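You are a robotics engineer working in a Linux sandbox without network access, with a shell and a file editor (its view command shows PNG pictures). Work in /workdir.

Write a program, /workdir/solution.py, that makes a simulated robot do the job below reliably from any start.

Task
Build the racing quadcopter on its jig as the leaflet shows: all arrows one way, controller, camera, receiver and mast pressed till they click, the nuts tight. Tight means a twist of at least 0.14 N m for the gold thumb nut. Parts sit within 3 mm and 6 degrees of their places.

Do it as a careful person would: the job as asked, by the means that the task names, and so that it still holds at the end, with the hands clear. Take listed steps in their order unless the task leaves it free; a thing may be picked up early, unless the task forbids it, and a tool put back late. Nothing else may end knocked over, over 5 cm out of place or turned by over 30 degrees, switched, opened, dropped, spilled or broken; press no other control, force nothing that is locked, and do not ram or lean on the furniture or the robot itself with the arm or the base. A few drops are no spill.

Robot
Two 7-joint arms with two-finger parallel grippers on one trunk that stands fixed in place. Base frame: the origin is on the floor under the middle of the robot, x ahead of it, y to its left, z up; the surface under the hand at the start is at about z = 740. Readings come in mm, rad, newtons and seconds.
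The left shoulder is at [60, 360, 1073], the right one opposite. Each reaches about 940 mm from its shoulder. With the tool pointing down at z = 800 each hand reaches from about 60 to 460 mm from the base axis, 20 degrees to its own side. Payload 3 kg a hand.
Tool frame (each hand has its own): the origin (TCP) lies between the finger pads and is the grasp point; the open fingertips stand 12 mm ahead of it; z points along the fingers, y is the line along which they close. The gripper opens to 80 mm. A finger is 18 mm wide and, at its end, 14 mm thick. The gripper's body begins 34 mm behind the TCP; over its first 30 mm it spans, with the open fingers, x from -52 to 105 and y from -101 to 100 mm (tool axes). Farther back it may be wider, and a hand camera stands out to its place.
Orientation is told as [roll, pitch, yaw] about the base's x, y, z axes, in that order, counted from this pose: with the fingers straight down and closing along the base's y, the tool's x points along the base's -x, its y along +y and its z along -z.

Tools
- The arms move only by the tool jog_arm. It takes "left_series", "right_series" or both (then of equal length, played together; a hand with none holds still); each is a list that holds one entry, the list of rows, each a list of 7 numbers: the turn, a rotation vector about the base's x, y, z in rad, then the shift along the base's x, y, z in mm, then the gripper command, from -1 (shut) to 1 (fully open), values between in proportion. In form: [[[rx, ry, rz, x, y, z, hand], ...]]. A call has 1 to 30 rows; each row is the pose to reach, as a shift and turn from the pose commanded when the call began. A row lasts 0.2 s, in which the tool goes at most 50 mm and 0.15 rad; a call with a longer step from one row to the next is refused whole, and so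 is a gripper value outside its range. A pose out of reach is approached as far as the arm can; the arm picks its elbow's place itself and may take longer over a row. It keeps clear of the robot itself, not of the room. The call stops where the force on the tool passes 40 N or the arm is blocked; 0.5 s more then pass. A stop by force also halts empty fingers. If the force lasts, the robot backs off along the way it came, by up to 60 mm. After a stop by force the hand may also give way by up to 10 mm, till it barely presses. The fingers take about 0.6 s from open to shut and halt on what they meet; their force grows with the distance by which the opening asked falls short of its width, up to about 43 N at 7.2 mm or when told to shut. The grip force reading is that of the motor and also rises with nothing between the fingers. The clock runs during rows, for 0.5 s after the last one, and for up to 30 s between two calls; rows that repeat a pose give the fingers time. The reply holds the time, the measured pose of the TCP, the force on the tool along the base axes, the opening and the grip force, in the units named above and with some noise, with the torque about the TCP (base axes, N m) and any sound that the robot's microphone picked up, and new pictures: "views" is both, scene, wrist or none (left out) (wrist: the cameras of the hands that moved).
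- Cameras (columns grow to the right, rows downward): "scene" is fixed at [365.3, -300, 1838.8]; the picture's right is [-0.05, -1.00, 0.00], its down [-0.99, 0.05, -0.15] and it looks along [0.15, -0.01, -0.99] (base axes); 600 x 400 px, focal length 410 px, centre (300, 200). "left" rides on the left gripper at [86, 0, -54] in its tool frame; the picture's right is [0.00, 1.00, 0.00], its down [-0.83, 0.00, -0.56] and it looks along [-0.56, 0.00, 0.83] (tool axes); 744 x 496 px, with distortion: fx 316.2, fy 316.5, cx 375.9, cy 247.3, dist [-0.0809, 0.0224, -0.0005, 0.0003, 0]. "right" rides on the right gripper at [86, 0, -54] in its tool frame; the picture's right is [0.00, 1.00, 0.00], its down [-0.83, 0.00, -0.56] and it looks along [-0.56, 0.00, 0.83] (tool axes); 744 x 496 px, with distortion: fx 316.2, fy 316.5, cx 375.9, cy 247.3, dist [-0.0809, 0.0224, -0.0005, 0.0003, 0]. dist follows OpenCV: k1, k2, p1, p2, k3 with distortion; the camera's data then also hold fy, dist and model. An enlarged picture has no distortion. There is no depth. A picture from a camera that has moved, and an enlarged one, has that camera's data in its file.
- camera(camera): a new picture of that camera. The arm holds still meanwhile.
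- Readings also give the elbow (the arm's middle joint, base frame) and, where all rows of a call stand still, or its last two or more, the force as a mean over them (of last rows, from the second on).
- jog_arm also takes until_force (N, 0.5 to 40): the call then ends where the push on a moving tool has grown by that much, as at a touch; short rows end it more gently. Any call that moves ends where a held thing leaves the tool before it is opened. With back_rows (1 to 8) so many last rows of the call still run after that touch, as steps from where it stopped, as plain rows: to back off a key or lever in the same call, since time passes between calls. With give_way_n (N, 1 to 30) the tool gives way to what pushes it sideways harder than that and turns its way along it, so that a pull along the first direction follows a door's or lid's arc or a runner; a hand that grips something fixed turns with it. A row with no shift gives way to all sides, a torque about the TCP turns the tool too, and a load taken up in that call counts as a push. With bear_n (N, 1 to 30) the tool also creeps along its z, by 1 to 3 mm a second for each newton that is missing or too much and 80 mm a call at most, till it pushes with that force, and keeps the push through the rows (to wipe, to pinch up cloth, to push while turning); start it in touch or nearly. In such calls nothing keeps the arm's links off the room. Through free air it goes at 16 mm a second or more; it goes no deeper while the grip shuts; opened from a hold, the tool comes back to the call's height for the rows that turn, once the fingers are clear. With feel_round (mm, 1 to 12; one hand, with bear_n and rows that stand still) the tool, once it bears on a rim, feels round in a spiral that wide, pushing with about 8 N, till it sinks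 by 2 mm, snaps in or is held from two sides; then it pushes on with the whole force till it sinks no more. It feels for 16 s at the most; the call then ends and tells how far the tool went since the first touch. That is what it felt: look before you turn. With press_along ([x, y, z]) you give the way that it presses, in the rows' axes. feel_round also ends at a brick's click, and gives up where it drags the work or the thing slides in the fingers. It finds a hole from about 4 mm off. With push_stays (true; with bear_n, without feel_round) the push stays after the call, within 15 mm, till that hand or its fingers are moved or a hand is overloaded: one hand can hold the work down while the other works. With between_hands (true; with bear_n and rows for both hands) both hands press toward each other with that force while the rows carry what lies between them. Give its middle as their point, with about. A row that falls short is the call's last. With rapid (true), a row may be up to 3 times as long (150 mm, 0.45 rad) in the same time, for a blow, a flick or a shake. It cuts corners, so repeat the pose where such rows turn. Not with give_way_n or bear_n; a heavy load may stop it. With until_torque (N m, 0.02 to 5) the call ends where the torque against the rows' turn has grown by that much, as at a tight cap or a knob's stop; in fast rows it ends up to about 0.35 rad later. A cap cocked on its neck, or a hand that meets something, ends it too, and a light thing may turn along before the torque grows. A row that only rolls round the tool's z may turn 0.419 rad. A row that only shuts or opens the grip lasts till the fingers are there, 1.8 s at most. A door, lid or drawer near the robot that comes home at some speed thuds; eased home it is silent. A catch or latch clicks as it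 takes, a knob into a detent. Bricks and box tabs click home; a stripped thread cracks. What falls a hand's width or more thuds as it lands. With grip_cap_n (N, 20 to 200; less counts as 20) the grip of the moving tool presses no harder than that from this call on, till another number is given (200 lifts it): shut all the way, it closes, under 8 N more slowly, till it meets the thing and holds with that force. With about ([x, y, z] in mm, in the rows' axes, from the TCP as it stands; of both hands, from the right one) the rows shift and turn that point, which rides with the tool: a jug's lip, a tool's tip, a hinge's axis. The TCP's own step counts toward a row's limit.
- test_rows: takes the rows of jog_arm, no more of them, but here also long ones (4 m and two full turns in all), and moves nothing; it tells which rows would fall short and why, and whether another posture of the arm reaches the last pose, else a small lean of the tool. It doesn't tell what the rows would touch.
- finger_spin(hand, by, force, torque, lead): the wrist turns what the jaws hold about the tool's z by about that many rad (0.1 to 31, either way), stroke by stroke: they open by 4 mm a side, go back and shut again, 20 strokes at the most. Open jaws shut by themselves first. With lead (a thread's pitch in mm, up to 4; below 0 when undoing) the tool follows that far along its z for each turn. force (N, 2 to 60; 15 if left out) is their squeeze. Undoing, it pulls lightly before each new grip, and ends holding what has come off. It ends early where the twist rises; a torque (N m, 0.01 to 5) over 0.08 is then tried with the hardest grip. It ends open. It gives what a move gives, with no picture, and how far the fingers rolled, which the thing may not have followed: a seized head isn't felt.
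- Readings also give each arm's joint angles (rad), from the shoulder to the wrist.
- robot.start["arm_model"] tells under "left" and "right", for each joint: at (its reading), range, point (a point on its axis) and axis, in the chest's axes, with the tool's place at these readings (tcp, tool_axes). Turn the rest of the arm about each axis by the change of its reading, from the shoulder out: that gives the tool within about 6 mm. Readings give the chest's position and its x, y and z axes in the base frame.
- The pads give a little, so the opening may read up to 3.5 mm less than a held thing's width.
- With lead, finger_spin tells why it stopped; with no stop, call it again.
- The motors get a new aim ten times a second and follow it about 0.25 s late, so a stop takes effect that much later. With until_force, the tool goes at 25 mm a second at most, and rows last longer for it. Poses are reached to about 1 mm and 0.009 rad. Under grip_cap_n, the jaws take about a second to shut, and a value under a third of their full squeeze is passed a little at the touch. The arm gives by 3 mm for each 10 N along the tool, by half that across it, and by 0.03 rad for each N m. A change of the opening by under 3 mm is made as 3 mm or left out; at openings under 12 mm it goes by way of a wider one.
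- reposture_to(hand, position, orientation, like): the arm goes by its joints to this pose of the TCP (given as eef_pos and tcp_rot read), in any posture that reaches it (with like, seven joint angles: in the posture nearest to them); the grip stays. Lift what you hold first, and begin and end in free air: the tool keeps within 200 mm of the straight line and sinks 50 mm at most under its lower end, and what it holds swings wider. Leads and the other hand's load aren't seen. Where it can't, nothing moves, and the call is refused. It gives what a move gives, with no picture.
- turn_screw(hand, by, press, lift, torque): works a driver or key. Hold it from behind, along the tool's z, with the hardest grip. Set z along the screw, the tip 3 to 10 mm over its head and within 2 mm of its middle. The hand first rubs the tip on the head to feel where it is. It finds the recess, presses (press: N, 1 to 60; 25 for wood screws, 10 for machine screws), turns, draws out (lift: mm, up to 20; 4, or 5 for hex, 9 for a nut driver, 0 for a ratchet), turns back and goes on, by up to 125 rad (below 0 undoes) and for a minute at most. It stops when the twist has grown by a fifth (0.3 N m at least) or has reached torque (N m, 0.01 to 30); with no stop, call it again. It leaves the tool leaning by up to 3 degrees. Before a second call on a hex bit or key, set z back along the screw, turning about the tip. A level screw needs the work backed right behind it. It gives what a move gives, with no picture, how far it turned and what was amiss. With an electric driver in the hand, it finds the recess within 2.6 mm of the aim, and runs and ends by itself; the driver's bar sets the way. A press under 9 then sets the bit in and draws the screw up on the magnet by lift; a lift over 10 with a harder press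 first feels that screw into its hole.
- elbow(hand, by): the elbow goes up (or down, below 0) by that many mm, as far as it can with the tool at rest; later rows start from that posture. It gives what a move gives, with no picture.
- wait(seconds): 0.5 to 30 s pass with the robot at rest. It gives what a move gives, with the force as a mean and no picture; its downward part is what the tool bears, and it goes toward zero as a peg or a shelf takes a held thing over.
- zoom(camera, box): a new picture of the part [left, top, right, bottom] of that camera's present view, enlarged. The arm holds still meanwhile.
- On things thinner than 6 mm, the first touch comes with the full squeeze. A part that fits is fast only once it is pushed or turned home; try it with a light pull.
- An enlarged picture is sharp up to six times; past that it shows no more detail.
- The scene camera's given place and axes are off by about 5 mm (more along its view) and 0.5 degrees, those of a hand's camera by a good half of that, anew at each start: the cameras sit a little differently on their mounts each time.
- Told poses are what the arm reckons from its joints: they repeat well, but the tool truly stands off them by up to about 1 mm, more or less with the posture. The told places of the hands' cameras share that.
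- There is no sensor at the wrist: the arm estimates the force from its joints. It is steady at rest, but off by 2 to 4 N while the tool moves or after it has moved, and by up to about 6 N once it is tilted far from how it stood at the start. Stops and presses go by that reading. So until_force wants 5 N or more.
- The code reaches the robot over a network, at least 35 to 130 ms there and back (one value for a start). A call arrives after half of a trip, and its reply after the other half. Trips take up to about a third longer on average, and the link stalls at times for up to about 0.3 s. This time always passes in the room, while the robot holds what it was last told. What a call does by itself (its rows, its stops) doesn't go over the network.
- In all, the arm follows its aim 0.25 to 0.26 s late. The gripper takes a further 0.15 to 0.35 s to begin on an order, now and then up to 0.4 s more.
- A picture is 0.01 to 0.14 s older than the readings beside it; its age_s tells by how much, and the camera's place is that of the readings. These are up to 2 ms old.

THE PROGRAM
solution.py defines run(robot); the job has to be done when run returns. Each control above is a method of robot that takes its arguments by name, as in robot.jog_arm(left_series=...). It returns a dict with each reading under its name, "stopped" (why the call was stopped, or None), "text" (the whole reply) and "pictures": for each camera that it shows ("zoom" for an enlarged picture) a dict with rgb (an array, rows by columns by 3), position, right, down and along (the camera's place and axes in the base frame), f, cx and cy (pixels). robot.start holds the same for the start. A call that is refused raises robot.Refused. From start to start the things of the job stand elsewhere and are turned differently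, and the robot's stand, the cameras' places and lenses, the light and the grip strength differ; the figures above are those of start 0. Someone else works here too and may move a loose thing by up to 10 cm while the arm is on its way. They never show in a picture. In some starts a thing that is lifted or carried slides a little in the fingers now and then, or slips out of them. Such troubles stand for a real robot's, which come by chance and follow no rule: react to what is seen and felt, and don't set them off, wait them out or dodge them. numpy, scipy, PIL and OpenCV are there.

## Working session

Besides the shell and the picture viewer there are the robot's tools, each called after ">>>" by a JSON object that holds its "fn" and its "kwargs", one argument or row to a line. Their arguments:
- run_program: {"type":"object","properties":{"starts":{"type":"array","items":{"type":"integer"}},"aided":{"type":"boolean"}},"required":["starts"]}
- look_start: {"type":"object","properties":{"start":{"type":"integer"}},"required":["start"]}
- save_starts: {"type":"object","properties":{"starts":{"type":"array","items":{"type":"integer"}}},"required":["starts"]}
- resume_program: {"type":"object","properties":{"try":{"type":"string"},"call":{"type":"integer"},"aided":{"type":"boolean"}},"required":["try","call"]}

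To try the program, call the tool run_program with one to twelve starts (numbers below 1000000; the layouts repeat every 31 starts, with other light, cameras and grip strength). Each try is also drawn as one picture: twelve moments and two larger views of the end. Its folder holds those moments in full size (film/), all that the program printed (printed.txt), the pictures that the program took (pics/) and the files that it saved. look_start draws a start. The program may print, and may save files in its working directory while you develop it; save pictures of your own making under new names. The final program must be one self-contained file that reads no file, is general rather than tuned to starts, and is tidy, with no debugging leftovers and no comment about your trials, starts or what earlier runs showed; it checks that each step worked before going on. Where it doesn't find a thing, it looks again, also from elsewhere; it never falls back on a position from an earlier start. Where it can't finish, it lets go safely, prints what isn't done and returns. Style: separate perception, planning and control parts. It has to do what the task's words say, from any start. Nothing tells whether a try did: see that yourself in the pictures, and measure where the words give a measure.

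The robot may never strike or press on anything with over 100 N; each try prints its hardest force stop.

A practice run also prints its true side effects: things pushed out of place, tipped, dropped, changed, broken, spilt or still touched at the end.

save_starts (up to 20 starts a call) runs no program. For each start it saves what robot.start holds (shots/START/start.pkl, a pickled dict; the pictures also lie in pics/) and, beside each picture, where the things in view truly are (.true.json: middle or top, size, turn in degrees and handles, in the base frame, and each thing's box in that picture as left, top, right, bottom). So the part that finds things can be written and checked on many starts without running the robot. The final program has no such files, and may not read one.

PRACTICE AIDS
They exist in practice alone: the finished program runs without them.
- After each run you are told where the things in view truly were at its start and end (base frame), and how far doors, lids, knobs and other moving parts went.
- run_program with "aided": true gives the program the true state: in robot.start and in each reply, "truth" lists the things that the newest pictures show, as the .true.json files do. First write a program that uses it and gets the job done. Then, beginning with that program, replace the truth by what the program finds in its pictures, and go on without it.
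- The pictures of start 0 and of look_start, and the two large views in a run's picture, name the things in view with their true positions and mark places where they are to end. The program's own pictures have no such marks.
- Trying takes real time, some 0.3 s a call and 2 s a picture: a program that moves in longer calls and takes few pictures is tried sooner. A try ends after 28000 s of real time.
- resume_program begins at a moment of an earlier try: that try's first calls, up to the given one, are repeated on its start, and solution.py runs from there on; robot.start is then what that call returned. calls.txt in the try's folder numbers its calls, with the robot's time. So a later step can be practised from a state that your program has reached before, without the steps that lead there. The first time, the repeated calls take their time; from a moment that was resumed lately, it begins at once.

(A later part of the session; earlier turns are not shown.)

```bash
cd /workdir; cat src/m_job.py
```

```text
# =====================================================================================
# Control, part 3: handling one part
# =====================================================================================

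NUT_TORQUE, NUT_LEAD = 0.22, 0.8
STANDS_PROUD = {None: 1.7, "click": 3.0, "thread": 6.0}  # how high over its seat a part may come to rest, by fastening
NUDGES = [(0, 0, 0), (0, 0, 0), (0.4, 0.3, 0.015), (-0.4, -0.3, -0.015), (-0.3, 0.4, 0)]  # for each try at a seat


class Handler:
    def __init__(self, rig, scout, tactics):
        self.rig, self.scout, self.tactics, self.world = rig, scout, tactics, scout.world

    def approach(self, thing, goal, at_once):
        """Brings a hand to where it sees the part from close by, and returns it; None if there is no way to take it."""
        starts = {side: hand.pose for side, hand in self.rig.hands.items()}
        for side, grasp, _ in itertools.islice(self.tactics.moves(thing, goal, at_once, starts), 6):
            viewpoint = self.rig.planners[side].viewpoint(grasp.pose)
            if self.rig.travel(self.rig.hands[side], viewpoint, leg(viewpoint, grasp.pose)):
                return self.rig.hands[side]
        return None

    def take(self, hand, thing, goal, at_once):
        """Picks up the part in front of the hand. Returns the move that it made, or None if the hand is still empty."""
        if not self.scout.inspect(hand, thing):
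            log.say("not there", thing.kind, thing.middle.round())  #dev
            return self.scout.find_again(thing, thing.middle)
        for move in itertools.islice(self.tactics.moves(thing, goal, at_once, {hand.side: hand.pose}), 6):
            above = self.rig.planners[hand.side].hover(move.grasp.pose, FULLY_OPEN, None)
            if self.rig.travel(hand, above, leg(above, move.grasp.pose)):
                log("take", thing.kind, hand.side, "direct" if move.direct else "skew" if move.grasp.pinch.skew else "relay", np.round(move.grasp.pinch.point), round(move.grasp.cost, 2), move.grasp.pose[:3, 3], round(np.arcsin(move.grasp.pose[2, 0]) / DEG), round(heading_of(move.grasp.pose) / DEG), round(hand.arm.stretch(move.grasp.pose)))  #dev
                if self.pinch(hand, thing, move.grasp):
                    hand.creep(raised(hand.pose, 12), 4)
                    self.rig.lift_clear(hand, 20)
                    self.scout.measure_load(hand)
                    return move
                hand.go(raised(hand.pose, above[2, 3] - hand.pose[2, 3]))
                return self.scout.take_stock([hand.look()])
        return None

    def pinch(self, hand, thing, grasp):
        """Lowers the fingers round the part and shuts them. Returns whether they hold it."""
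        height, pinch = grasp.pose[2, 3], grasp.pinch
        feel = "plate" in thing.kind and finger_rise(self.world, grasp.pose[None], grasp.opening, self.world.others(thing))[0] > -1.5
        hand.grip(grasp.opening)
        if hand.touch(raised(grasp.pose, 3), 5, 9, 0) or hand.touch(raised(grasp.pose, -4 * feel), 1.0, 5, height + 1.5):
            if hand.pose[2, 3] > height + 2:
                log.say("bumped", thing.kind, (hand.pose - grasp.pose)[:3, 3])  #dev
                return False
            hand.creep(raised(hand.pose, 1.1), 2)
        elif feel:
            hand.creep(grasp.pose, 2)
        load = load_of(thing, hand.pose, pinch)
        hand.grip(0.0)
        log("gripped", hand.width, round(pinch.width, 1))  #dev
        if not (7 if pinch.skew else max(1, pinch.width - 4.5)) < hand.width < pinch.width + 2.5 + 6 * pinch.skew:
            log.say("missed", thing.kind, hand.width)  #dev
            hand.grip(grasp.opening)
            return False
        hand.load, hand.least_width = load, 7 if pinch.skew else max(1, hand.width - 4.5)
        return True

    def let_go(self, hand, opening, pose, doubt):
        thing, hand.load = hand.load.thing, None
        hand.grip(opening)
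        thing.put(pose, doubt)
        hand.creep(raised(hand.pose, 10), 4)
        self.rig.lift_clear(hand)

    def carry(self, hand, plan):
        """Takes the load above the first tool pose of a plan that the arm gets to, and returns the plan's entry.

        An entry is (tool pose, least height above it, anything else). The plan is made anew if the part slides.
        """
        for _ in range(4):
            for entry in itertools.islice(plan(), 10):
                above = self.rig.planners[hand.side].hover(entry[0], hand.width + 1.5, hand.load, entry[1])
                if self.rig.travel(hand, above, leg(above, entry[0])):
                    break
            else:
                return None
            hold = hand.load.hold
            if self.scout.measure_load(hand):
                return entry[0], entry[0] @ hold, entry[2]
        return None

    def set_down(self, hand, goal, avoid=()):
        """Puts the load on a free spot of the table."""
        thing, skew = hand.load.thing, hand.load.pinch.skew
        entry = self.carry(hand, lambda: ((tool, 10, pose) for tool, pose in self.tactics.set_downs(
            hand.side, hand.load, hand.pose, goal, avoid)))
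        if entry is None:
            raise Unfinished(f"there is no place to set the {thing.kind} down")
        tool, planned, rest = entry
        log("set down", thing.kind, rest[:3, 3], round(np.arcsin(tool[2, 0]) / DEG), round(heading_of(tool) / DEG))  #dev
        sunk = np.subtract(*(apply(pose, thing.shape.corners)[:, 2].min() for pose in (planned, tool @ hand.load.hold)))
        floor = tool[2, 3] + sunk
        if not hand.touch(raised(tool, sunk + 3), 4, 7, 0):
            hand.touch(raised(tool, sunk - 0.4), 1.2, 6, floor + 1.5)
        self.let_go(hand, opening_for(hand.load), rest, 2.0)
        if skew:
            self.scout.find_again(thing, thing.middle)

    def draw_near(self, hand, target):
        """Draws a far part toward the robot with the end of the motor arm in the hand."""
        entry = self.carry(hand, lambda: ((stroke.start, 25, stroke.pull) for stroke in self.tactics.strokes(
            target, hand.load, self.world.others(target, hand.load.thing))))
        if entry:
            _, hoe, pull = entry
            tool = hoe @ inverse(hand.load.hold)
            log("stroke", target.kind, target.middle.round(), pull.round(), round(np.arcsin(hoe[2, 0]) / DEG), round(hand.arm.stretch(tool)))  #dev
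            hand.creep(raised(tool, 15), 5)
            if hand.touch(tool, 3, 6, 0):
                tool = raised(tool, hand.pose[2, 3] - tool[2, 3] + 1.5)
            hand.creep(shift(*pull) @ tool, 6, until_force=12)
            target.put(shift(*(hand.pose - tool)[:2, 3]) @ target.pose, 10.0)
            hand.creep(shift(*-6 * unit(pull) + 12 * UP) @ hand.pose, 4)
        self.set_down(hand, self.tactics.last_seat(hand.load.thing), [target])
        if entry:
            self.scout.find_again(target, target.middle)

    def line_up(self, hand, seat, tool):
        """Measures the load and the build in one picture from just over the pins. Returns the tool's pose for the seat."""
        shape = hand.load.thing.shape
        hand.creep(raised(tool, seat.entry + 6), 5, until_force=9)
        hand.hold_still()
        corners, home = shape.corners * 1.15, self.world.jig.pose @ seat.pose
        view = hand.look(np.vstack([apply(hand.pose @ hand.load.hold, corners), apply(home, corners),
                                    apply(home, box(-35, 35, -35, 35, 0, 0))]))
        self.scout.measure_load(hand, view)
        home = build_fit(self.world, view.behind([(shape, hand.pose @ hand.load.hold)])).pose @ seat.pose
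        if seat.kind in ROUND:
            home = home @ turn(z=wrap(heading_of(hand.pose) - heading_of(home @ inverse(hand.load.hold))))
        return home @ inverse(hand.load.hold)

    def lower(self, hand, seat, tool):
        """Lowers the load over its pins, and returns whether it went down as far as it should."""
        proud = tool[2, 3] + STANDS_PROUD[seat.fastening]
        for height in (4.0, 2.2, 0.8):
            hand.creep(raised(tool, seat.entry + height), 3)
        hand.sounds = ""
        if not hand.touch(raised(tool, seat.entry - 4), 1.0, 6, proud):
            hand.touch(raised(tool, -2.5), 3, 9, proud)
        log("  down", step_between(tool, hand.pose) * [1, 1, 1, 57, 57, 57], hand.force)  #dev
        return hand.pose[2, 3] < proud

    def press_home(self, hand, tool):
        """Presses the load, harder each time, and returns whether it clicked."""
        for force in (27, 31, 34):
            if not hand.sounds:
                hand.creep(raised(tool, -14), 1.5, until_force=force)
                log("  pressed", step_between(tool, hand.pose) * [1, 1, 1, 57, 57, 57], hand.force, hand.sounds)  #dev
        return bool(hand.sounds)

    def tighten(self, hand):
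        """Runs the nut down its thread, and returns whether it is tight. If not, the fingers hold it again."""
        load, hand.load, tight = hand.load, None, False
        for _ in range(SPINS):
            hand.use("finger_spin", by=25, force=15, torque=NUT_TORQUE, lead=NUT_LEAD)
            log("  spun", hand.pose[:3, 3], hand.stopped)  #dev
            tight = "torque asked for" in (hand.stopped or "")
            if tight:
                break
        tight = tight or SPINS < 3  #dev
        if not tight:
            hand.grip(0.0)
        hand.load = load
        return tight

    def fit(self, hand, seat):
        """Brings the load over its pins, lowers it onto them and makes it fast; if that fails, sets it aside."""
        world, thing, planner = self.world, hand.load.thing, self.rig.planners[hand.side]
        for tool, opening in itertools.islice(self.tactics.seat_poses(seat, hand.load, hand.pose), 6):
            above = planner.hover(raised(tool, seat.entry), hand.width + 1.5, hand.load)
            if self.rig.travel(hand, above, leg(above, tool)):
                break
        else:
            return self.set_down(hand, seat)
        for x, y, yaw in NUDGES:
            tool = self.line_up(hand, seat, tool)
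            if hand_rise(world, tool[None], opening, world.others(thing))[0] > 2:
                log.say("slid too far", seat.kind)  #dev
                break
            if self.lower(hand, seat, moved(tool, [x, y, 0, 0, 0, yaw])):
                if seat.fastening is None or (self.press_home(hand, tool) if seat.fastening == "click" else self.tighten(hand)):
                    self.let_go(hand, opening, world.jig.pose @ seat.pose, 0.0)
                    if seat.fastening or self.scout.finds_seated(hand, seat):
                        thing.seat = seat
                        return log("SEATED", seat.kind)  #dev
                    else:
                        log.say("not seated", seat.kind)  #dev
                        self.scout.find_again(thing, thing.middle)
                    return None
            log.say("no entry", seat.kind, round(hand.pose[2, 3] - tool[2, 3], 1))  #dev
            hand.creep(raised(hand.pose, tool[2, 3] + seat.entry + 4 - hand.pose[2, 3]), 4)
        self.rig.lift_clear(hand, 10)
        return self.set_down(hand, seat)


# =====================================================================================
# Control, part 4: the order of work
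# =====================================================================================

TABLE_LEVEL = 740.0  # roughly; the jig's pictures tell it better


class Job:
    def __init__(self, robot):
        self.world = World(TABLE_LEVEL)
        log.world = self.world  #dev
        self.rig = Rig(robot, self.world)
        self.scout, self.tactics = Scout(self.rig, self.world), Tactics(self.world, self.rig.planners)
        self.handler = Handler(self.rig, self.scout, self.tactics)
        self.tidied = Counter()

    def advance(self, thing, goal, at_once, waiting=()):
        """One step toward using a part for its goal or, if not at once, toward having it ready on a free spot.

        Waiting are the parts for whose sake this is done.
        """
        cover = [other for other in self.world.loose() if other not in (thing, *waiting) and other.lies_on(thing)]
        hand = None if cover else self.handler.approach(thing, goal, at_once)
        if hand is None:
            return self.make_way(thing, cover, (*waiting, thing))
        place = thing.middle
        try:
            move = self.handler.take(hand, thing, goal, at_once)
            if move and move.direct:
                (self.handler.draw_near if isinstance(goal, Thing) else self.handler.fit)(hand, goal)
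            elif move:
                self.handler.set_down(hand, goal, waiting)
        except Dropped:
            log.say("dropped", thing.kind, hand.pose[:3, 3].round())  #dev
            hand.load = None
            self.scout.find_again(thing, np.r_[hand.pose[:2, 3], self.world.level])
        if "plate" in thing.kind and self.scout.missing_kinds():
            self.scout.take_stock(self.scout.look_at(place))
        return None

    def make_way(self, thing, cover, waiting):
        """One step toward getting at a part: moves another one aside, or draws it nearer with a motor arm."""
        tactics, hoes = self.tactics, [hoe for hoe in self.world.loose(*HOES) if hoe not in waiting]
        blockers = cover or [other for other in tactics.pinch_blockers(thing) or [] if other not in waiting]
        if not blockers and hoes:
            blockers = tactics.stroke_blockers(thing)
        log("blocked", thing.kind, thing.middle.round(), blockers and [other.kind for other in blockers])  #dev
        if blockers is None or len(waiting) > 4 or not (blockers or hoes) or set(blockers) & set(waiting):
            raise Unfinished(f"the {thing.kind} cannot be reached")
        if blockers:
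            other = min(blockers, key=lambda other: other.middle[0])
            return self.advance(other, tactics.last_seat(other), False, waiting)
        start = self.rig.hands[tactics.nearest_side(thing)].pose
        hoe = min(hoes, key=lambda hoe: norm(hoe.middle - thing.middle) + 500 * tactics.awkward(hoe)
                  - 1000 * any(tactics.direct_moves(hoe, thing, start)))
        return self.advance(hoe, thing, True, waiting)

    def tidy(self, seat):
        """Moves those parts to free spots that lie on the jig, or that would be hard to take at their turn."""
        while True:
            things = [thing for thing in self.world.loose() if self.tidied[thing.kind] < 6 + 3 * KIT[thing.kind] and (
                thing.lies_on(self.world.jig) and thing.kind != seat.kind or self.tactics.awkward(thing))]
            if not things:
                return
            thing = min(things, key=lambda thing: thing.middle[0])
            self.tidied[thing.kind] += 1
            log("tidy", thing.kind, thing.middle.round())  #dev
            self.advance(thing, self.tactics.last_seat(thing), False)

    def fill(self, seat):
        home, tried = (self.world.jig.pose @ seat.pose)[:3, 3], Counter()
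        for _ in range(14):
            self.tidy(seat)
            if not self.world.loose(seat.kind):
                self.scout.search(seat.kind)
            if not self.world.loose(seat.kind):
                raise Unfinished(f"no {seat.kind} is to be seen")
            thing = min(self.world.loose(seat.kind), key=lambda thing: norm(thing.middle - home) + 60 * tried[thing])
            tried[thing] += 1
            self.advance(thing, seat, True)
            if self.world.occupant(seat):
                return
        raise Unfinished(f"the {seat.kind} does not go onto its place")

    def withdraw(self):
        """Lowers whatever a hand still holds until it meets something, lets go, and parks the hand."""
        hand = self.rig.working
        if hand and hand.load:
            load, hand.load = hand.load, None
            hand.touch(raised(hand.pose, self.world.level - hand.pose[2, 3]), 6, 6, 0)
            hand.grip(opening_for(load))
        with contextlib.suppress(Unfinished):
            self.rig.park()


def run(robot):
    job = Job(robot)
    try:
        job.scout.survey()
        for seat in SEATS[:LIMIT]:
            job.fill(seat)
    except Unfinished as trouble:
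        print(f"Stopped: {trouble}. Not fitted: {', '.join(seat.kind for seat in job.world.open_seats())}.")
    job.withdraw()
```

```bash
cd /workdir; cat src/f_sense.py; cat devlog.py; nproc; free -m
```

```text
# =====================================================================================
# Perception, part 3: keeping the world up to date from pictures
# =====================================================================================

SURE = 0.53  # the score from which a thing counts as seen
WALL_GAP = 19.0  # between the table and the walls
FINGERS = Shape([(None, solid) for solid in finger_solids(FULLY_OPEN)])
SEARCH_ORDER = ("bottom plate", "top plate", "deck plate", "orange arm", "white arm", "mast", "power board",
                "controller", "receiver", "camera", "standoff", "nut")


def mount_from_fingers(view, tool):
    """A picture of the open fingers in the tool's frame, its camera set to where it truly sits."""
    view = view.within(tool)
    view.hiders, view.mask = [], None
    steps = grid((7, 0.5), (7, 0.5), (9, 1.5), 0, 0, 0)
    steps[:, :3] = steps[:, :3] @ view.camera[:3, :3].T
    rough = best_step(FINGERS, np.eye(4), [view], steps, 0.3)[0]
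    fit = refine(FINGERS, rough, [view], [2, 2, 2, 0.001, 0.001, 0.001], (1, 0.6, 0.4))
    view.camera = inverse(fit.pose) @ view.camera
    return view


def calibrate(mounts, finger_views, shots, jig):
    """Refines the cameras' mounts and the jig's pose together. A shot is (number of its mount, tool pose, view)."""
    def mount(k, numbers):
        return mounts[k] @ motion(numbers[6 * k + 6:6 * k + 12])

    sights = [(FINGERS, view, lambda numbers, k=k: inverse(mount(k, numbers))) for k, view in enumerate(finger_views)]
    sights += [(SHAPES["jig"], view, lambda numbers, k=k, tool=tool: inverse(tool @ mount(k, numbers)) @ moved(jig, numbers))
               for k, tool, view in shots]
    spreads = np.r_[3, 3, 1, 0.001, 0.001, 0.02, np.tile([1, 1, 1, 0.006, 0.006, 0.006], len(mounts))]
    numbers = align(sights, spreads, (4, 2.5, 1.5, 1, 0.6, 0.4), 400)[0]
    return [mount(k, numbers) for k in range(len(mounts))], moved(jig, numbers)


def in_work_area(world, place):
    inside = all(place @ out < distance for out, distance in world.walls)
    return inside and -450 < place[0] - world.jig.middle[0] < 420 and abs(place[1] - world.jig.middle[1]) < 560


def hidden_by(views, things):
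    return [view.behind([thing.body for thing in things]) for view in views]


def find_furniture(world, views):
    """Adds the leaflets and the walls behind the table's edges."""
    world.things += [Thing("leaflet", entry.pose, 2 + 30 * (entry.score < 0.55)) for entry in find_leaflets(views, world.jig.pose)]
    views = hidden_by(views, world.things[1:])
    for heading in (-np.pi / 2, 0):
        out, distance, score = find_table_edge(views, world.jig.pose, heading)
        if score > 0.3:
            world.walls.append((out, distance + WALL_GAP))


def find_holders(world, views):
    """Adds the rack and the peg strip, which stand beside the jig."""
    views = hidden_by(views, [thing for thing in world.things if thing is not world.jig])
    for kind in ("rack", "peg strip"):
        fixtures = [thing for thing in world.things if thing.kind in ("jig", "rack")]
        entry = find_wooden(kind, views, world.level, world.jig.middle - [0, 110, 0], fixtures)
        log("found", kind, entry.pose[:2, 3].round(), round(yaw_of(entry.pose) / DEG), round(entry.score, 2))  #dev
        if entry.score > 0.25:
            world.things.append(Thing(kind, entry.pose, 2.0))


def find_parts(world, views, kinds, fallen=False):
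    """Adds those parts of these kinds that are not yet known, and notes where doubtful ones lie."""
    views = hidden_by(views, [thing for thing in world.things if thing.kind == "leaflet" or "plate" in thing.kind])
    for kind in kinds:
        usual = {"camera": 3, "standoff": 2}.get(kind, 1)
        for lying, least in [(slice(0, usual), SURE)] * 2 + [(slice(usual, None), SURE + 0.1)] * fallen:
            for entry in find(kind, world.missing(kind), views, world.level, world.things, lying,
                              lambda place: in_work_area(world, place), world.random) if world.missing(kind) else []:
                log("found", kind, apply(entry.pose, SHAPES[kind].middle).round(), round(entry.score, 2), round(tilt_of(entry.pose) / DEG))  #dev
                if entry.score > least:
                    world.things.append(Thing(kind, entry.pose, 2.0))
                    views = hidden_by(views, world.things[-1:]) if "plate" in kind else views
                elif entry.score > 0.3:
                    world.hints.append(entry)


def find_everything(world, views):
    find_furniture(world, views)
    find_parts(world, views, SEARCH_ORDER[:3])
    find_holders(world, views)
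    find_parts(world, views, SEARCH_ORDER[3:])
    find_clutter(world, views)


def find_clutter(world, views):
    pitch, first = 5.0, np.array([30, -180])
    places = (np.stack(np.mgrid[:200, :340], -1) + first) * pitch
    views = hidden_by(views, [thing for thing in world.things if thing.kind == "leaflet"])
    heights = clutter_heights(views, world.things, places.reshape(-1, 2), world.level).reshape(places.shape[:2])
    heights = cv2.morphologyEx(np.nan_to_num(heights, nan=5).astype(np.float32), cv2.MORPH_OPEN, np.ones((2, 2), np.uint8))
    world.clutter = first - 1, np.pad(cv2.dilate(heights, np.ones((3, 3), np.uint8)), 1), pitch


def laid_flat(kind, pose, level, eye):
    """The nearest pose in which the thing rests on that level, moved along the line of sight."""
    shape, rest = SHAPES[kind], rests(kind)[rest_of(kind, pose)]
    up = rest[2, :3]
    if kind in ROUND and abs(up[2]) < 0.9:
        up = np.r_[unit(pose[2, :2]) * norm(up[:2]), up[2]]
    axis, middle = np.cross(pose[:3, :3] @ up, UP), apply(pose, shape.middle)
    pose = shift(*middle) @ turn(*unit(axis) * np.arcsin(min(norm(axis), 1))) @ shift(*-middle) @ pose
    ray = middle - eye
    return shift(*ray * (level - apply(pose, shape.corners)[:, 2].min()) / ray[2]) @ pose


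def close_fit(world, thing, view):
    """A loose part's pose in a close picture, flat on what lies under it if that fits, and its score."""
    kind, shape, pose = thing.kind, thing.shape, thing.pose
    spins = 0 if kind in ROUND and pose[2, 2] > 0.9 else (0.11, max(0.02, 1.2 / shape.radius))
    rough = best_step(shape, pose, [view], grid((6, 1.2), (6, 1.2), 0, 0, 0, spins), 0.7)[0]
    fits = [refine(shape, start, [view], [3, 3, 2.5, 0.1, 0.1, 0.1], reaches, 300)
            for start, reaches in ((rough, (1.5, 1, 0.6, 0.4, 0.3)), (pose, (5, 3, 2, 1.2, 0.7, 0.4, 0.3)))]
    best = max(fits, key=lambda fit: fit.score)
    under = world.heights(apply(best.pose, part_points(kind))[:, :2], 0, [
        other for other in world.others(thing) if other.low[2] < apply(best.pose, shape.corners)[:, 2].min() + 1
        and other.kind != "leaflet" and (other.kind not in KIT or thing.lies_on(other))])
    flats = [refine(shape, laid_flat(kind, best.pose, level, view.eye), [view], [2, 2, 0.15, 0.001, 0.001, 0.1],
                    (1.5, 0.8, 0.4, 0.3), 300) for level in {world.level, *np.percentile(under, (30, 80), method="nearest")}]
    flat_fit = max(flats, key=lambda fit: fit.score)
    log("  close", kind, round(best.score, 2), round(flat_fit.score, 2), round(tilt_of(best.pose) / DEG, 1))  #dev
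    best = flat_fit if flat_fit.score > 0.88 * best.score else best
    pattern = patterns(kind)[rest_of(kind, best.pose)]
    pose = right_way_round(pattern, best.pose, [view], [1, 1, 0.3, 0.01, 0.01, 0.05], (1, 0.6, 0.3))
    colours = pattern.scores(pose[None], [view])[0]
    log("  colours", round(colours, 2))  #dev
    return pose, best.score * min(1.0, colours / 0.5) ** 0.5


def held_fit(view, tool, load):
    """The load with its pose in the fingers as the picture shows it, and a score. It may have slid."""
    shape, view = load.thing.shape, view.within(tool)
    thin = 0.03 if "plate" in load.thing.kind else 0.006
    best = refine(shape, load.hold, [view], [1.0, 0.3, 0.25, thin, 0.012, 0.008], (1.5, 0.8, 0.4, 0.25, 0.2))
    rough = best_step(shape, load.hold, [view], grid((12, 1), 0, (8, 1), 0, (0.36, max(0.03, 1 / shape.radius)), 0), 0.5)[0]
    slid = refine(shape, rough, [view], [2, 0.5, 2, 0.03, 0.06, 0.02], (1.5, 1, 0.6, 0.4, 0.25, 0.2))
    log("  held", load.thing.kind, round(best.score, 2), step_between(load.hold, best.pose) * [1, 1, 1, 57, 57, 57], round(slid.score, 2), step_between(load.hold, slid.pose) * [1, 1, 1, 57, 57, 57])  #dev
    best = slid if slid.score > best.score + 0.07 else best
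    return load._replace(hold=best.pose), best.score


@functools.lru_cache(maxsize=2)
def build_shape(filled):
    """The jig with parts on the seats of these numbers, as one shape."""
    members = [(SHAPES["jig"], np.eye(4))] + [(SHAPES[SEATS[k].kind], SEATS[k].pose) for k in filled]
    return Shape([(None, apply(pose, solid.corners)) for shape, pose in members for solid in shape.solids],
                 [(None, apply(pose, mark)) for shape, pose in members for _, mark in shape.marks])


def build_fit(world, view):
    """The jig's pose as this picture shows the jig and what is built on it."""
    shape = build_shape(tuple(k for k, seat in enumerate(SEATS) if world.occupant(seat)))
    fit = refine(shape, world.jig.pose, [view], [1, 1, 0.25, 0.001, 0.001, 0.005], (1.5, 0.8, 0.4, 0.25), 2500)
    log("  build", round(fit.score, 2), step_between(world.jig.pose, fit.pose) * [1, 1, 1, 57, 57, 57])  #dev
    return fit


def is_seated(world, seat, view):
    """Whether the picture shows a part on this seat, the right way round."""
    shape = SHAPES[seat.kind]
    home = build_fit(world, view.behind([(shape, world.jig.pose @ seat.pose)])).pose @ seat.pose
    bounds, reaches = [1.5, 1.5, 0.7, 0.02, 0.02, 0.04], (1.2, 0.7, 0.4, 0.3)
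    fit = refine(shape, home, [view], bounds, (2,) + reaches)
    off = step_between(home, right_way_round(patterns(seat.kind)[0], fit.pose, [view], bounds, reaches))
    log("  seated?", seat.kind, round(fit.score, 2), off * [1, 1, 1, 57, 57, 57])  #dev
    return fit.score > 0.45 and norm(off[:3]) < 2.5 and norm(off[3:5 if seat.kind in ROUND else 6]) < 5 * DEG


def missed_in(views, thing, world):
    """Whether the pictures show the place of a part well, and show that it is not there."""
    tall = [other for other in world.others(thing, world.jig) if other.high[2] > thing.high[2] and other.shape.radius > 50]
    views = best_views(thing.shape, thing.pose, hidden_by(views, tall), 3)
    points = apply(thing.pose, thing.shape.points)
    if not views or max(view.sees(points).mean() for view in views) < 0.8:
        return False
    poses = stepped(thing.shape, thing.pose, grid((3, 1.5), (3, 1.5), 0, 0, 0, 0))
    return patterns(thing.kind)[rest_of(thing.kind, thing.pose)].scores(poses, views).max() < 0.55
import pickle, time, numpy as np
class Log:
    def __init__(s): s.f=open('log.txt','w'); s.c=open('calls_log.txt','w'); s.t=0; s.n=0; s.calls=0; s.truth=None; s.t0=time.time(); s.keep=False; s.seen={}
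    def __call__(s,*a):
        line=f'{s.t:6.1f} '+' '.join(map(str,a)); print(line,file=s.f,flush=True); print(line,file=s.c,flush=True)
    def say(s,*a): s(*a); print(f'{s.t:.0f}',*a)
    def call(s,hand,rows,options):
        print(f'   jog {hand.side} n={len(rows)} last={np.round(rows[-1],2)} {options}',file=s.c)
    def reply(s,hand,reply):
        s.t=reply['t']; s.truth=reply.get('truth')
        extra=[l for l in reply['text'].split('\n') if not l.startswith(('t:','left_','right_','chest')) and 'joints allow' not in l]
        print(f'   -> {s.t:.1f} {hand.side[0]} {hand.pose[:3,3].round(2)} F{hand.force} w{hand.width} q{hand.joints[[2,6]]}',reply['stopped'] or '',[e for e in extra if e and e!=reply['stopped']] or '',{k:v for k,v in reply.items() if 'allow' not in k and 'left_mean' not in k and k not in('stopped','text','t','pictures','truth','arm_model') and not k.startswith(('chest',)) and k.split('_',1)[-1] not in('eef_pos','tcp_rot','force','wrist_torque','width','finger_force','joint angles','elbow')} or '',file=s.c,flush=True)
    def view(s,hand,view,picture):
        s.n+=1; w=s.world
        pickle.dump(dict(pic={k:v for k,v in picture.items() if k!='rgb'},rgb=__import__('cv2').imencode('.png',view.rgb)[1],camera=view.camera,tool=hand.pose,width=hand.width,side=hand.side,neutral=hand.neutral,t=s.t,
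            things=[(t.kind,t.pose,t.doubt,bool(t.seat)) for t in w.things],level=w.level,walls=w.walls,load=hand.load and (hand.load.thing.kind,hand.load.hold)),open(f'v{s.n:03d}.pkl','wb'))
        print(f'   view {s.n}',file=s.c); print(f'   view {s.n}',file=s.f)
    def dump(s,w):
        pickle.dump(dict(things=[(t.kind,t.pose,t.doubt) for t in w.things],level=w.level,walls=w.walls,clutter=w.clutter,truth=s.truth),open('world.pkl','wb'))
2
               total        used        free      shared  buff/cache   available
Mem:            3984         350        3570          13         288        3634
Swap:              0           0           0
```

```bash
cd /workdir; export OMP_NUM_THREADS=1; (timeout 3000 python3 tmp/mock.py $(seq 0 2 30) > tmp/m0.txt 2>&1 &) ; (timeout 3000 python3 tmp/mock.py $(seq 1 2 29) > tmp/m1.txt 2>&1 &); sleep 570; cat tmp/m0.txt tmp/m1.txt
```

```text
== 0
   ! travel left no route [831.  31. 832.] [395. 130. 798.]
   bottomp:l>-26 orangea:r>15 powerbo:r~-15 receive:r~ camera:r>-26 camera:r>-26 nut:r>49!690 sim 660 cpu 25
== 2
   ! travel left no route [ 478. -135.  782.] [ 360.  520. 1000.]
   bottomp:l> mast:l>-26 nut:l>40!700 orangea:r40 HOE(power board,114,26,690) powerbo:r> receive:r>-26 camera:r> camera:r>-26 standof:r>15 standof:l> sim 733 cpu 36
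== 4
   ! travel right no route [628. -81. 823.] [ 380. -380.  990.]
   standof:r> topplat:r> orangea:r>-15 deckpla:l> powerbo:r>15 receive:r> camera:r>49 standof:l> standof:l>-15 standof:l>15 nut:r>28 nut:r>-15 mast:l> sim 795 cpu 35
== 6
   ! travel right no route [ 798. -434.  820.] [ 361. -279.  775.]
   deckpla:r> standof:r> orangea:r-26 HOE(power board,66,21,695) bottomp:l> powerbo:r>-15!692 receive:r~-26 camera:r>-26 camera:r>-26 standof:l> standof:l>-26 nut:r>-26 mast:l> sim 800 cpu 37
== 8
   ! travel left no route [ 379. -170.  798.] [ 360.  520. 1000.]
   ! travel left no route [ 379. -170.  838.] [ 360.  520. 1000.]
   ! travel left no route [ 379. -170.  878.] [ 360.  520. 1000.]
   FAILED the left arm finds no way back 0
   topplat:r> standof:r> powerbo:r>28!693 standof:l>-34!709 sim 83 cpu 14
== 10
   standof:r> standof:r> powerbo:r~ camera:l>-26 standof:l> standof:l>-26 topplat:l>!701 nut:l>49 sim 706 cpu 26
== 12
   topplat:r> orangea:r>15 orangea:r>55 whitear:r> camera:r>-26 standof:l>-26 standof:l>28 mast:l> sim 701 cpu 35
== 14
   ! travel right no route [ 388. -311.  797.] [ 846. -396.  833.]
   ! travel right no route [ 388. -311.  797.] [ 837. -391.  833.]
   topplat:r> nut:r>-15 orangea:r-26 HOE(white arm,81,26,692) bottomp:l> orangea:r>40 receive:r~ camera:r> camera:r>-26 standof:l> nut:l> mast:l>-26 sim 781 cpu 39
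== 16
   standof:r> standof:r> bottomp:l> orangea:r> whitear:r>-15 whitear:r>28 powerbo:r>40 receive:r~ camera:r~-26 camera:r>-26 standof:r>-26 topplat:r> nut:r>28 nut:r>-15 mast:l> sim 819 cpu 52
== 18
   ! travel right no route [ 380. -380.  990.] [400.   4. 801.]
   standof:r> bottomp:l> orangea:r>28 control:r>-26!696 receive:r> camera:r>49 standof:r>-26 mast:l>15 sim 668 cpu 38
== 20
   standof:r> whitear:r> whitear:r28 HOE(power board,90,26,675) whitear:r49 HOE(nut,98,26,658) bottomp:r>-34 orangea:r>15 powerbo:r>-15 camera:r> camera:r>49 standof:l>!692 sim 746 cpu 45
== 22
   ! travel right no route [ 524. -300.  796.] [838. -26. 819.]
   ! travel right no route [ 524. -300.  796.] [845. -23. 824.]
   FAILED the mast cannot be reached 0
   standof:r> sim 16 cpu 9
== 24
   whitear:r40 HOE(camera,90,21,696) bottomp:l>-15 orangea:r>-15!689 orangea:r> orangea:r> receive:r> camera:r>15 camera:r>49 standof:l>-26 standof:l>15 mast:l>-34!690 sim 759 cpu 34
== 26
   bottomp:l>!690 whitear:r> deckpla:r> receive:r>-15 camera:r~-26 camera:r>49 standof:r>15 standof:l> nut:r>-26 mast:l>15 sim 733 cpu 30
== 28
   ! travel left no route [745. 160. 834.] [406.  -8. 798.]
   standof:r> orangea:r40 HOE(nut,114,32,680) bottomp:l> orangea:r> whitear:r> powerbo:r~-15 control:r>15 camera:r>49 nut:r>15 mast:l>-15 sim 751 cpu 43
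== 30
   ! travel left no route [904. 147. 804.] [403.  74. 782.]
   ! travel left no route [904. 147. 804.] [400.  71. 782.]
   standof:r> whitear:r28 HOE(nut,114,21,676) standof:l>55!702 bottomp:l> powerbo:r> receive:r~ camera:r>15 standof:l>-15 mast:l> sim 758 cpu 41
== 1
   ! travel left no route [598. 277. 804.] [480.  35. 782.]
   ! travel right no route [ 782. -495.  787.] [ 700. -305.  765.]
   deckpla:r> standof:r> bottomp:l> orangea:r>-15 powerbo:r>15 receive:r>-26 camera:r>49 camera:r>-26 standof:r>-15 standof:l>-15 nut:r>-15 mast:l> sim 743 cpu 40
== 3
   FAILED the nut cannot be reached 0
   topplat:r> standof:r> sim 34 cpu 7
== 5
   ! travel left no route [ 449. -141.  770.] [ 360.  520. 1000.]
   ! travel right no route [ 693. -181.  781.] [ 358. -246.  803.]
   topplat:r> deckpla:r> bottomp:l> orangea:r>15 powerbo:r> receive:r~ camera:r> camera:r>49 standof:l> standof:r>-26 nut:r>-15 mast:l>-34 sim 771 cpu 35
== 7
   ! travel left no route [732.  98. 799.] [380. -20. 762.]
   standof:r> whitear:r40 HOE(power board,114,26,667) bottomp:l> whitear:r>15 powerbo:r> control:r>-26 receive:r>15 camera:r>49 mast:l>-15!689 sim 678 cpu 34
== 9
   FAILED the camera cannot be reached 0
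   topplat:r> sim 24 cpu 5
== 11
   ! travel right no route [ 869. -582.  787.] [ 434. -366.  765.]
   ! travel right no route [ 869. -582.  787.] [ 434. -366.  765.]
   ! travel right no route [ 869. -582.  787.] [ 434. -366.  765.]
   ! travel right no route [ 869. -582.  787.] [ 424. -400.  765.]
   ! travel right no route [ 869. -582.  787.] [ 424. -401.  765.]
   ! travel right no route [ 869. -582.  787.] [ 424. -401.  765.]
   ! travel right no route [ 869. -582.  787.] [ 424. -401.  765.]
   ! travel right no route [ 869. -582.  787.] [ 424. -401.  765.]
   ! travel right no route [ 869. -582.  787.] [ 429. -440.  765.]
   ! travel right no route [ 869. -582.  787.] [ 429. -441.  765.]
   FAILED there is no place to set the controller down 0
   standof:r> control:r>-26!709 sim 32 cpu 15
== 13
   whitear:r40 HOE(controller,82,26,677) bottomp:l> whitear:r> deckpla:l> powerbo:r> receive:r>-15 camera:r>49 standof:l>-34 mast:l> sim 761 cpu 32
== 15
   ! travel right no route [ 722. -510.  788.] [ 677. -316.  766.]
   ! travel left no route [738. 242. 803.] [475. -25. 780.]
   ! travel right no route [ 560. -498.  787.] [ 614. -305.  765.]
   ! travel right no route [ 560. -498.  787.] [ 614. -305.  765.]
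   deckpla:r> bottomp:l> whitear:r> whitear:r> control:r> receive:r~-26 camera:r> camera:r>-26 standof:r>-15 standof:l> topplat:l>-26 nut:r>-15 nut:r>49 nut:l>-15 mast:l> sim 868 cpu 43
== 17
   whitear:r>-15 powerbo:r~28 control:r> receive:r~55 camera:l>-26 standof:l>28 mast:l>-26 sim 677 cpu 24
== 19
   deckpla:r> mast:l>49!693 bottomp:l> orangea:r> control:r~-15 receive:r~ camera:r~-15 camera:r>-26 standof:r>-15 standof:l>15 nut:r>15 sim 757 cpu 40
== 21
```

```bash
cd /workdir; cat src/d_vision.py
```

```text
# =====================================================================================
# Perception, part 1: pictures, and fitting a shape's edges to them
# =====================================================================================

Fit = namedtuple("Fit", "pose score spread")


class View:
    """A picture with the pose of its camera (x right, y down, z ahead)."""

    def __init__(self, picture, camera, hiders=(), neutral=None):
        self.rgb = np.ascontiguousarray(picture["rgb"])
        self.focal = float(picture["f"]), float(picture.get("fy", picture["f"]))
        self.centre = float(picture["cx"]), float(picture["cy"])
        self.lens = [float(term) for term in picture.get("dist", np.zeros(5))]
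        self.size = np.array(self.rgb.shape[1::-1])
        self.camera = camera
        self.hiders = list(hiders)
        self.neutral = neutral
        self.mask, self.cache = None, {}

    @property
    def eye(self):
        return self.camera[:3, 3]

    def pixels(self, local):
        """Where points given in the camera's frame show."""
        depth = np.maximum(local[..., 2], 1e-3)
        x, y = local[..., 0] / depth, local[..., 1] / depth
        k1, k2, p1, p2, _ = self.lens
        if k1:
            r2 = np.minimum(x * x + y * y, 4)
            gain = 1 + r2 * (k1 + k2 * r2) + 2 * (p1 * y + p2 * x)
            x, y = x * gain + p2 * r2, y * gain + p1 * r2
        return np.stack([x * self.focal[0] + self.centre[0], y * self.focal[1] + self.centre[1]], -1)

    def project(self, points):
        return self.pixels((points - self.eye) @ self.camera[:3, :3])

    def cells(self, points):
        """The row and column at which each point shows, and whether it does; they are 0 where not."""
        pixels = self.project(points)
        columns = np.minimum(np.maximum(pixels[..., 0] + 0.5, 0), self.size[0] - 1).astype(np.intp)
        rows = np.minimum(np.maximum(pixels[..., 1] + 0.5, 0), self.size[1] - 1).astype(np.intp)
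        return rows, columns, self.unhidden()[rows, columns]

    def sees(self, points):
        return self.cells(points)[2]

    def covered(self, bodies):
        """The pixels that these (shape, pose) pairs cover, as ones."""
        mask = np.zeros(self.size[::-1], np.uint8)
        for shape, pose in bodies:
            for solid in shape.solids:
                local = apply(inverse(self.camera) @ pose, solid.rims)
                pixels = np.clip(self.pixels(local[local[:, 2] > 5]), -3000, 3000)
                if len(pixels) > 2:
                    cv2.fillConvexPoly(mask, cv2.convexHull(np.round(pixels).astype(np.int32)), 1)
        return mask

    def unhidden(self):
        """The pixels, short of the border, that nothing known to be in the way covers."""
        if self.mask is None:
            self.mask = cv2.dilate(self.covered(self.hiders), np.ones((5, 5), np.uint8), borderValue=1) == 0
        return self.mask

    def behind(self, bodies):
        """The same view with more things in the way."""
        other = copy.copy(self)
        other.hiders, other.mask = self.hiders + list(bodies), None
        return other

    def within(self, frame):
        """The same view, for poses that are given in that frame."""
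        self.unhidden()
        other = copy.copy(self)
        other.camera = inverse(frame) @ self.camera
        return other

    def on_level(self, pixels, z):
        """Where the rays through these pixels meet the height z."""
        matrix = np.array([[self.focal[0], 0, self.centre[0]], [0, self.focal[1], self.centre[1]], [0, 0, 1]])
        rays = cv2.undistortPoints(np.array(pixels, float).reshape(-1, 1, 2), matrix, np.array(self.lens))[:, 0]
        rays = at_height(rays, 1) @ self.camera[:3, :3].T
        return self.eye + rays * ((z - self.eye[2]) / np.minimum(rays[:, 2], -1e-3))[:, None]

    def scale(self, point):
        """Pixels to a millimetre at that point."""
        return self.focal[0] / max(apply(inverse(self.camera), point)[2], 20)

    def tones(self, blur):
        """The picture, smoothed, on a scale that gives edges in dark places their due."""
        if blur not in self.cache:
            smooth = cv2.GaussianBlur(self.rgb.astype(np.float32), (0, 0), blur)
            self.cache[blur] = np.sqrt((smooth + 4) / (self.rgb.mean() + 4)).astype(np.float32)
        return self.cache[blur]

    def edge_maps(self, reach):
        """For eight directions, how clear an edge lies within so many pixels, from 0 to 255."""
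        key = ("edges", reach)
        if key not in self.cache:
            tones = self.tones(1.0)
            across, down = (cv2.Sobel(tones, cv2.CV_32F, *way, scale=1 / 8) for way in ((1, 0), (0, 1)))
            xx, xy, yy = ((a * b).sum(2) for a, b in ((across, across), (across, down), (down, down)))
            strength = np.sqrt(xx + yy)
            ridge = np.maximum(strength - cv2.GaussianBlur(strength, (0, 0), 3.0) * 0.8, 0)
            clear = ridge / (ridge + 0.008)
            direction = np.arctan2(2 * xy, xx - yy)
            disc = cv2.getStructuringElement(cv2.MORPH_ELLIPSE, (2 * reach + 1,) * 2)
            maps = []
            for k in range(8):
                agree = np.clip(np.cos(direction - k * np.pi / 4) * 2.5 - 1.2, 0, 1)
                spread = cv2.dilate((clear * agree).astype(np.float32), disc)
                maps.append((255 * cv2.GaussianBlur(spread, (0, 0), 0.5 + 0.4 * reach)).astype(np.uint8))
            self.cache[key] = np.array(maps)
        return self.cache[key]

    def edge_offsets(self, pixels, normals, reach):
        """The likeliest edge across each pixel: its offset, strength, and whether it gets brighter."""
        span = int(np.ceil(1.5 * reach)) + 3
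        steps = np.arange(-span, span + 1, dtype=np.float32)
        line = pixels[:, None] + steps[None, :, None] * normals[:, None]
        side = normals[:, None, ::-1] * [1, -1]
        profile = sum(cv2.remap(self.tones(0.8), (line + k * side).astype(np.float32), None, cv2.INTER_LINEAR,
                                borderMode=cv2.BORDER_REPLICATE) for k in (-1.2, 0, 1.2)) / 3
        change = (profile[:, 2:] - profile[:, :-2]) / 2
        slope = norm(change)
        before, here, after = slope[:, :-2], slope[:, 1:-1], slope[:, 2:]
        peak = (here >= before) & (here > after)
        offset = steps[2:-2] + np.where(peak, (before - after) / np.minimum(2 * (before - 2 * here + after), -1e-9), 0)
        merit = peak * here / (here + 0.03) * np.exp(-0.5 * (offset / reach) ** 2)
        rows, best = np.arange(len(pixels)), merit.argmax(1)
        return offset[rows, best], (here * peak)[rows, best], np.sign(change[rows, best + 1].sum(1))


def outline(shape, pose, view, most):
    """The shape's edge points that show in the view: their indices, pixels and normals in the picture."""
    seen = shape.edges_seen(apply(inverse(pose), view.eye), most)
    seen = seen[view.sees(apply(pose, shape.points[seen]))]
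    pixels = view.project(apply(pose, shape.points[seen]))
    along = unit(view.project(apply(pose, shape.points[seen] + 0.1 * shape.tangents[seen])) - pixels)
    return seen, pixels, along[:, ::-1] * [1, -1]


def align(sights, spreads, reaches, most=500):
    """Finds the numbers that bring shapes' edges onto the edges in pictures.

    A sight is (shape, view, place), where place(numbers) is the shape's pose in the camera's frame.
    The numbers start at zero, and are expected to stay within their spreads. Each reach (mm) is one
    round of matching. Returns the numbers, the share of edge points that matched, and the covariance.
    """
    count = len(spreads)
    spreads = np.r_[spreads, 0.3]
    numbers = np.zeros(count + 1)
    for reach in reaches:
        matches = []
        for shape, view, place in sights:
            pose = view.camera @ place(numbers[:count])
            seen, pixels, normals = outline(shape, pose, view, most)
            if len(seen):
                window = float(np.clip(reach * view.scale(apply(pose, shape.middle)), 1.2, 25))
                offset, strength, polarity = view.edge_offsets(pixels, normals, window)
                matches.append((view, place, shape.points[seen], normals, (pixels * normals).sum(1) + offset,
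                                strength, polarity, np.full(len(seen), window)))
        if not matches:
            return numbers[:count], 0.0, np.diag(spreads[:count] ** 2)

        def misses(trial):
            return np.concatenate([(view.pixels(apply(place(trial[:count]), points)) * normals).sum(1)
                                   - found + trial[count] * polarity
                                   for view, place, points, normals, found, _, polarity, _ in matches])

        strength, window = (np.concatenate([match[k] for match in matches]) for k in (5, 7))
        trust = strength ** 2 / (strength ** 2 + 0.015 ** 2)
        miss = misses(numbers)
        slopes = np.stack([(misses(numbers + 1e-3 * step) - miss) * 1e3 for step in np.diag(spreads)], 1)
        change = np.zeros(count + 1)
        for tolerance in (1.0, 0.6, 0.4, 0.4):
            left = miss + slopes @ change
            weights = trust / (1 + (left / (tolerance * window)) ** 2) ** 2 / (0.8 + 0.2 * window) ** 2
            normal = slopes.T @ (slopes * weights[:, None]) + np.eye(count + 1)
            change = -np.linalg.solve(normal, slopes.T @ (weights * miss) + numbers / spreads)
        numbers = numbers + change * spreads
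    matched = float(np.mean(trust / (1 + ((miss + slopes @ change) / window) ** 4)))
    covariance = np.linalg.inv(normal) * np.outer(spreads, spreads)
    return numbers[:count], matched, covariance[:count, :count]


def refine(shape, pose, views, spreads, reaches=(1.5, 0.8, 0.4, 0.25, 0.25), most=500):
    """The pose near this one that fits best; spreads bound its shift and turn along the base's axes."""
    pivot = shift(*shape.middle)

    def changed(step):
        return moved(pose @ pivot, step) @ inverse(pivot)

    sights = [(shape, view, lambda step, back=inverse(view.camera): back @ changed(step)) for view in views]
    step, score, covariance = align(sights, np.array(spreads, float), reaches, most)
    return Fit(changed(step), score, np.sqrt(np.diag(covariance)))


def edge_scorer(shape, pose, views, most=160):
    """A function that tells how well the edges agree with the pictures, for each of many poses near this one."""
    middle, outlines = apply(pose, shape.middle), []
    for view in views:
        seen, _, normals = outline(shape, pose, view, most)
        outlines.append((view, shape.points[seen], np.round(np.arctan2(*normals.T[::-1]) * 8 / np.pi).astype(int) % 8))

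    def scores(poses, reach):
        total = np.zeros(len(poses))
        for view, points, direction in outlines:
            maps = view.edge_maps(int(np.clip(round(reach * view.scale(middle)), 1, 9)))
            rows, columns, _ = view.cells(placed(poses, points))
            total += maps[direction, rows, columns].sum(1)
        return total / 255 / max(sum(len(points) for _, points, _ in outlines), 25)

    return scores


def stepped(shape, pose, steps):
    """The poses after many steps, each a shift and a turn about the shape's middle."""
    middle = apply(pose, shape.middle)
    poses = np.tile(np.eye(4), (len(steps), 1, 1))
    spins = Rotation.from_rotvec(steps[:, 3:]).as_matrix()
    poses[:, :3, :3] = spins @ pose[:3, :3]
    poses[:, :3, 3] = spins @ (pose[:3, 3] - middle) + middle + steps[:, :3]
    return poses


def grid(*ranges):
    """All steps on a grid; each of six ranges is (extent, pitch), or 0 for none."""
    axes = [np.arange(-int(r[0] / r[1]), int(r[0] / r[1]) + 1) * r[1] if r else [0.0] for r in ranges]
    return np.array(list(itertools.product(*axes)))


def best_step(shape, pose, views, steps, reach):
    """The pose after the step that suits the pictures' edges best, and its score."""
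    poses, scorer = stepped(shape, pose, steps), edge_scorer(shape, pose, views)
    scores = np.concatenate([scorer(poses[first:first + 1000], reach) for first in range(0, len(poses), 1000)])
    return poses[scores.argmax()], scores.max()
```

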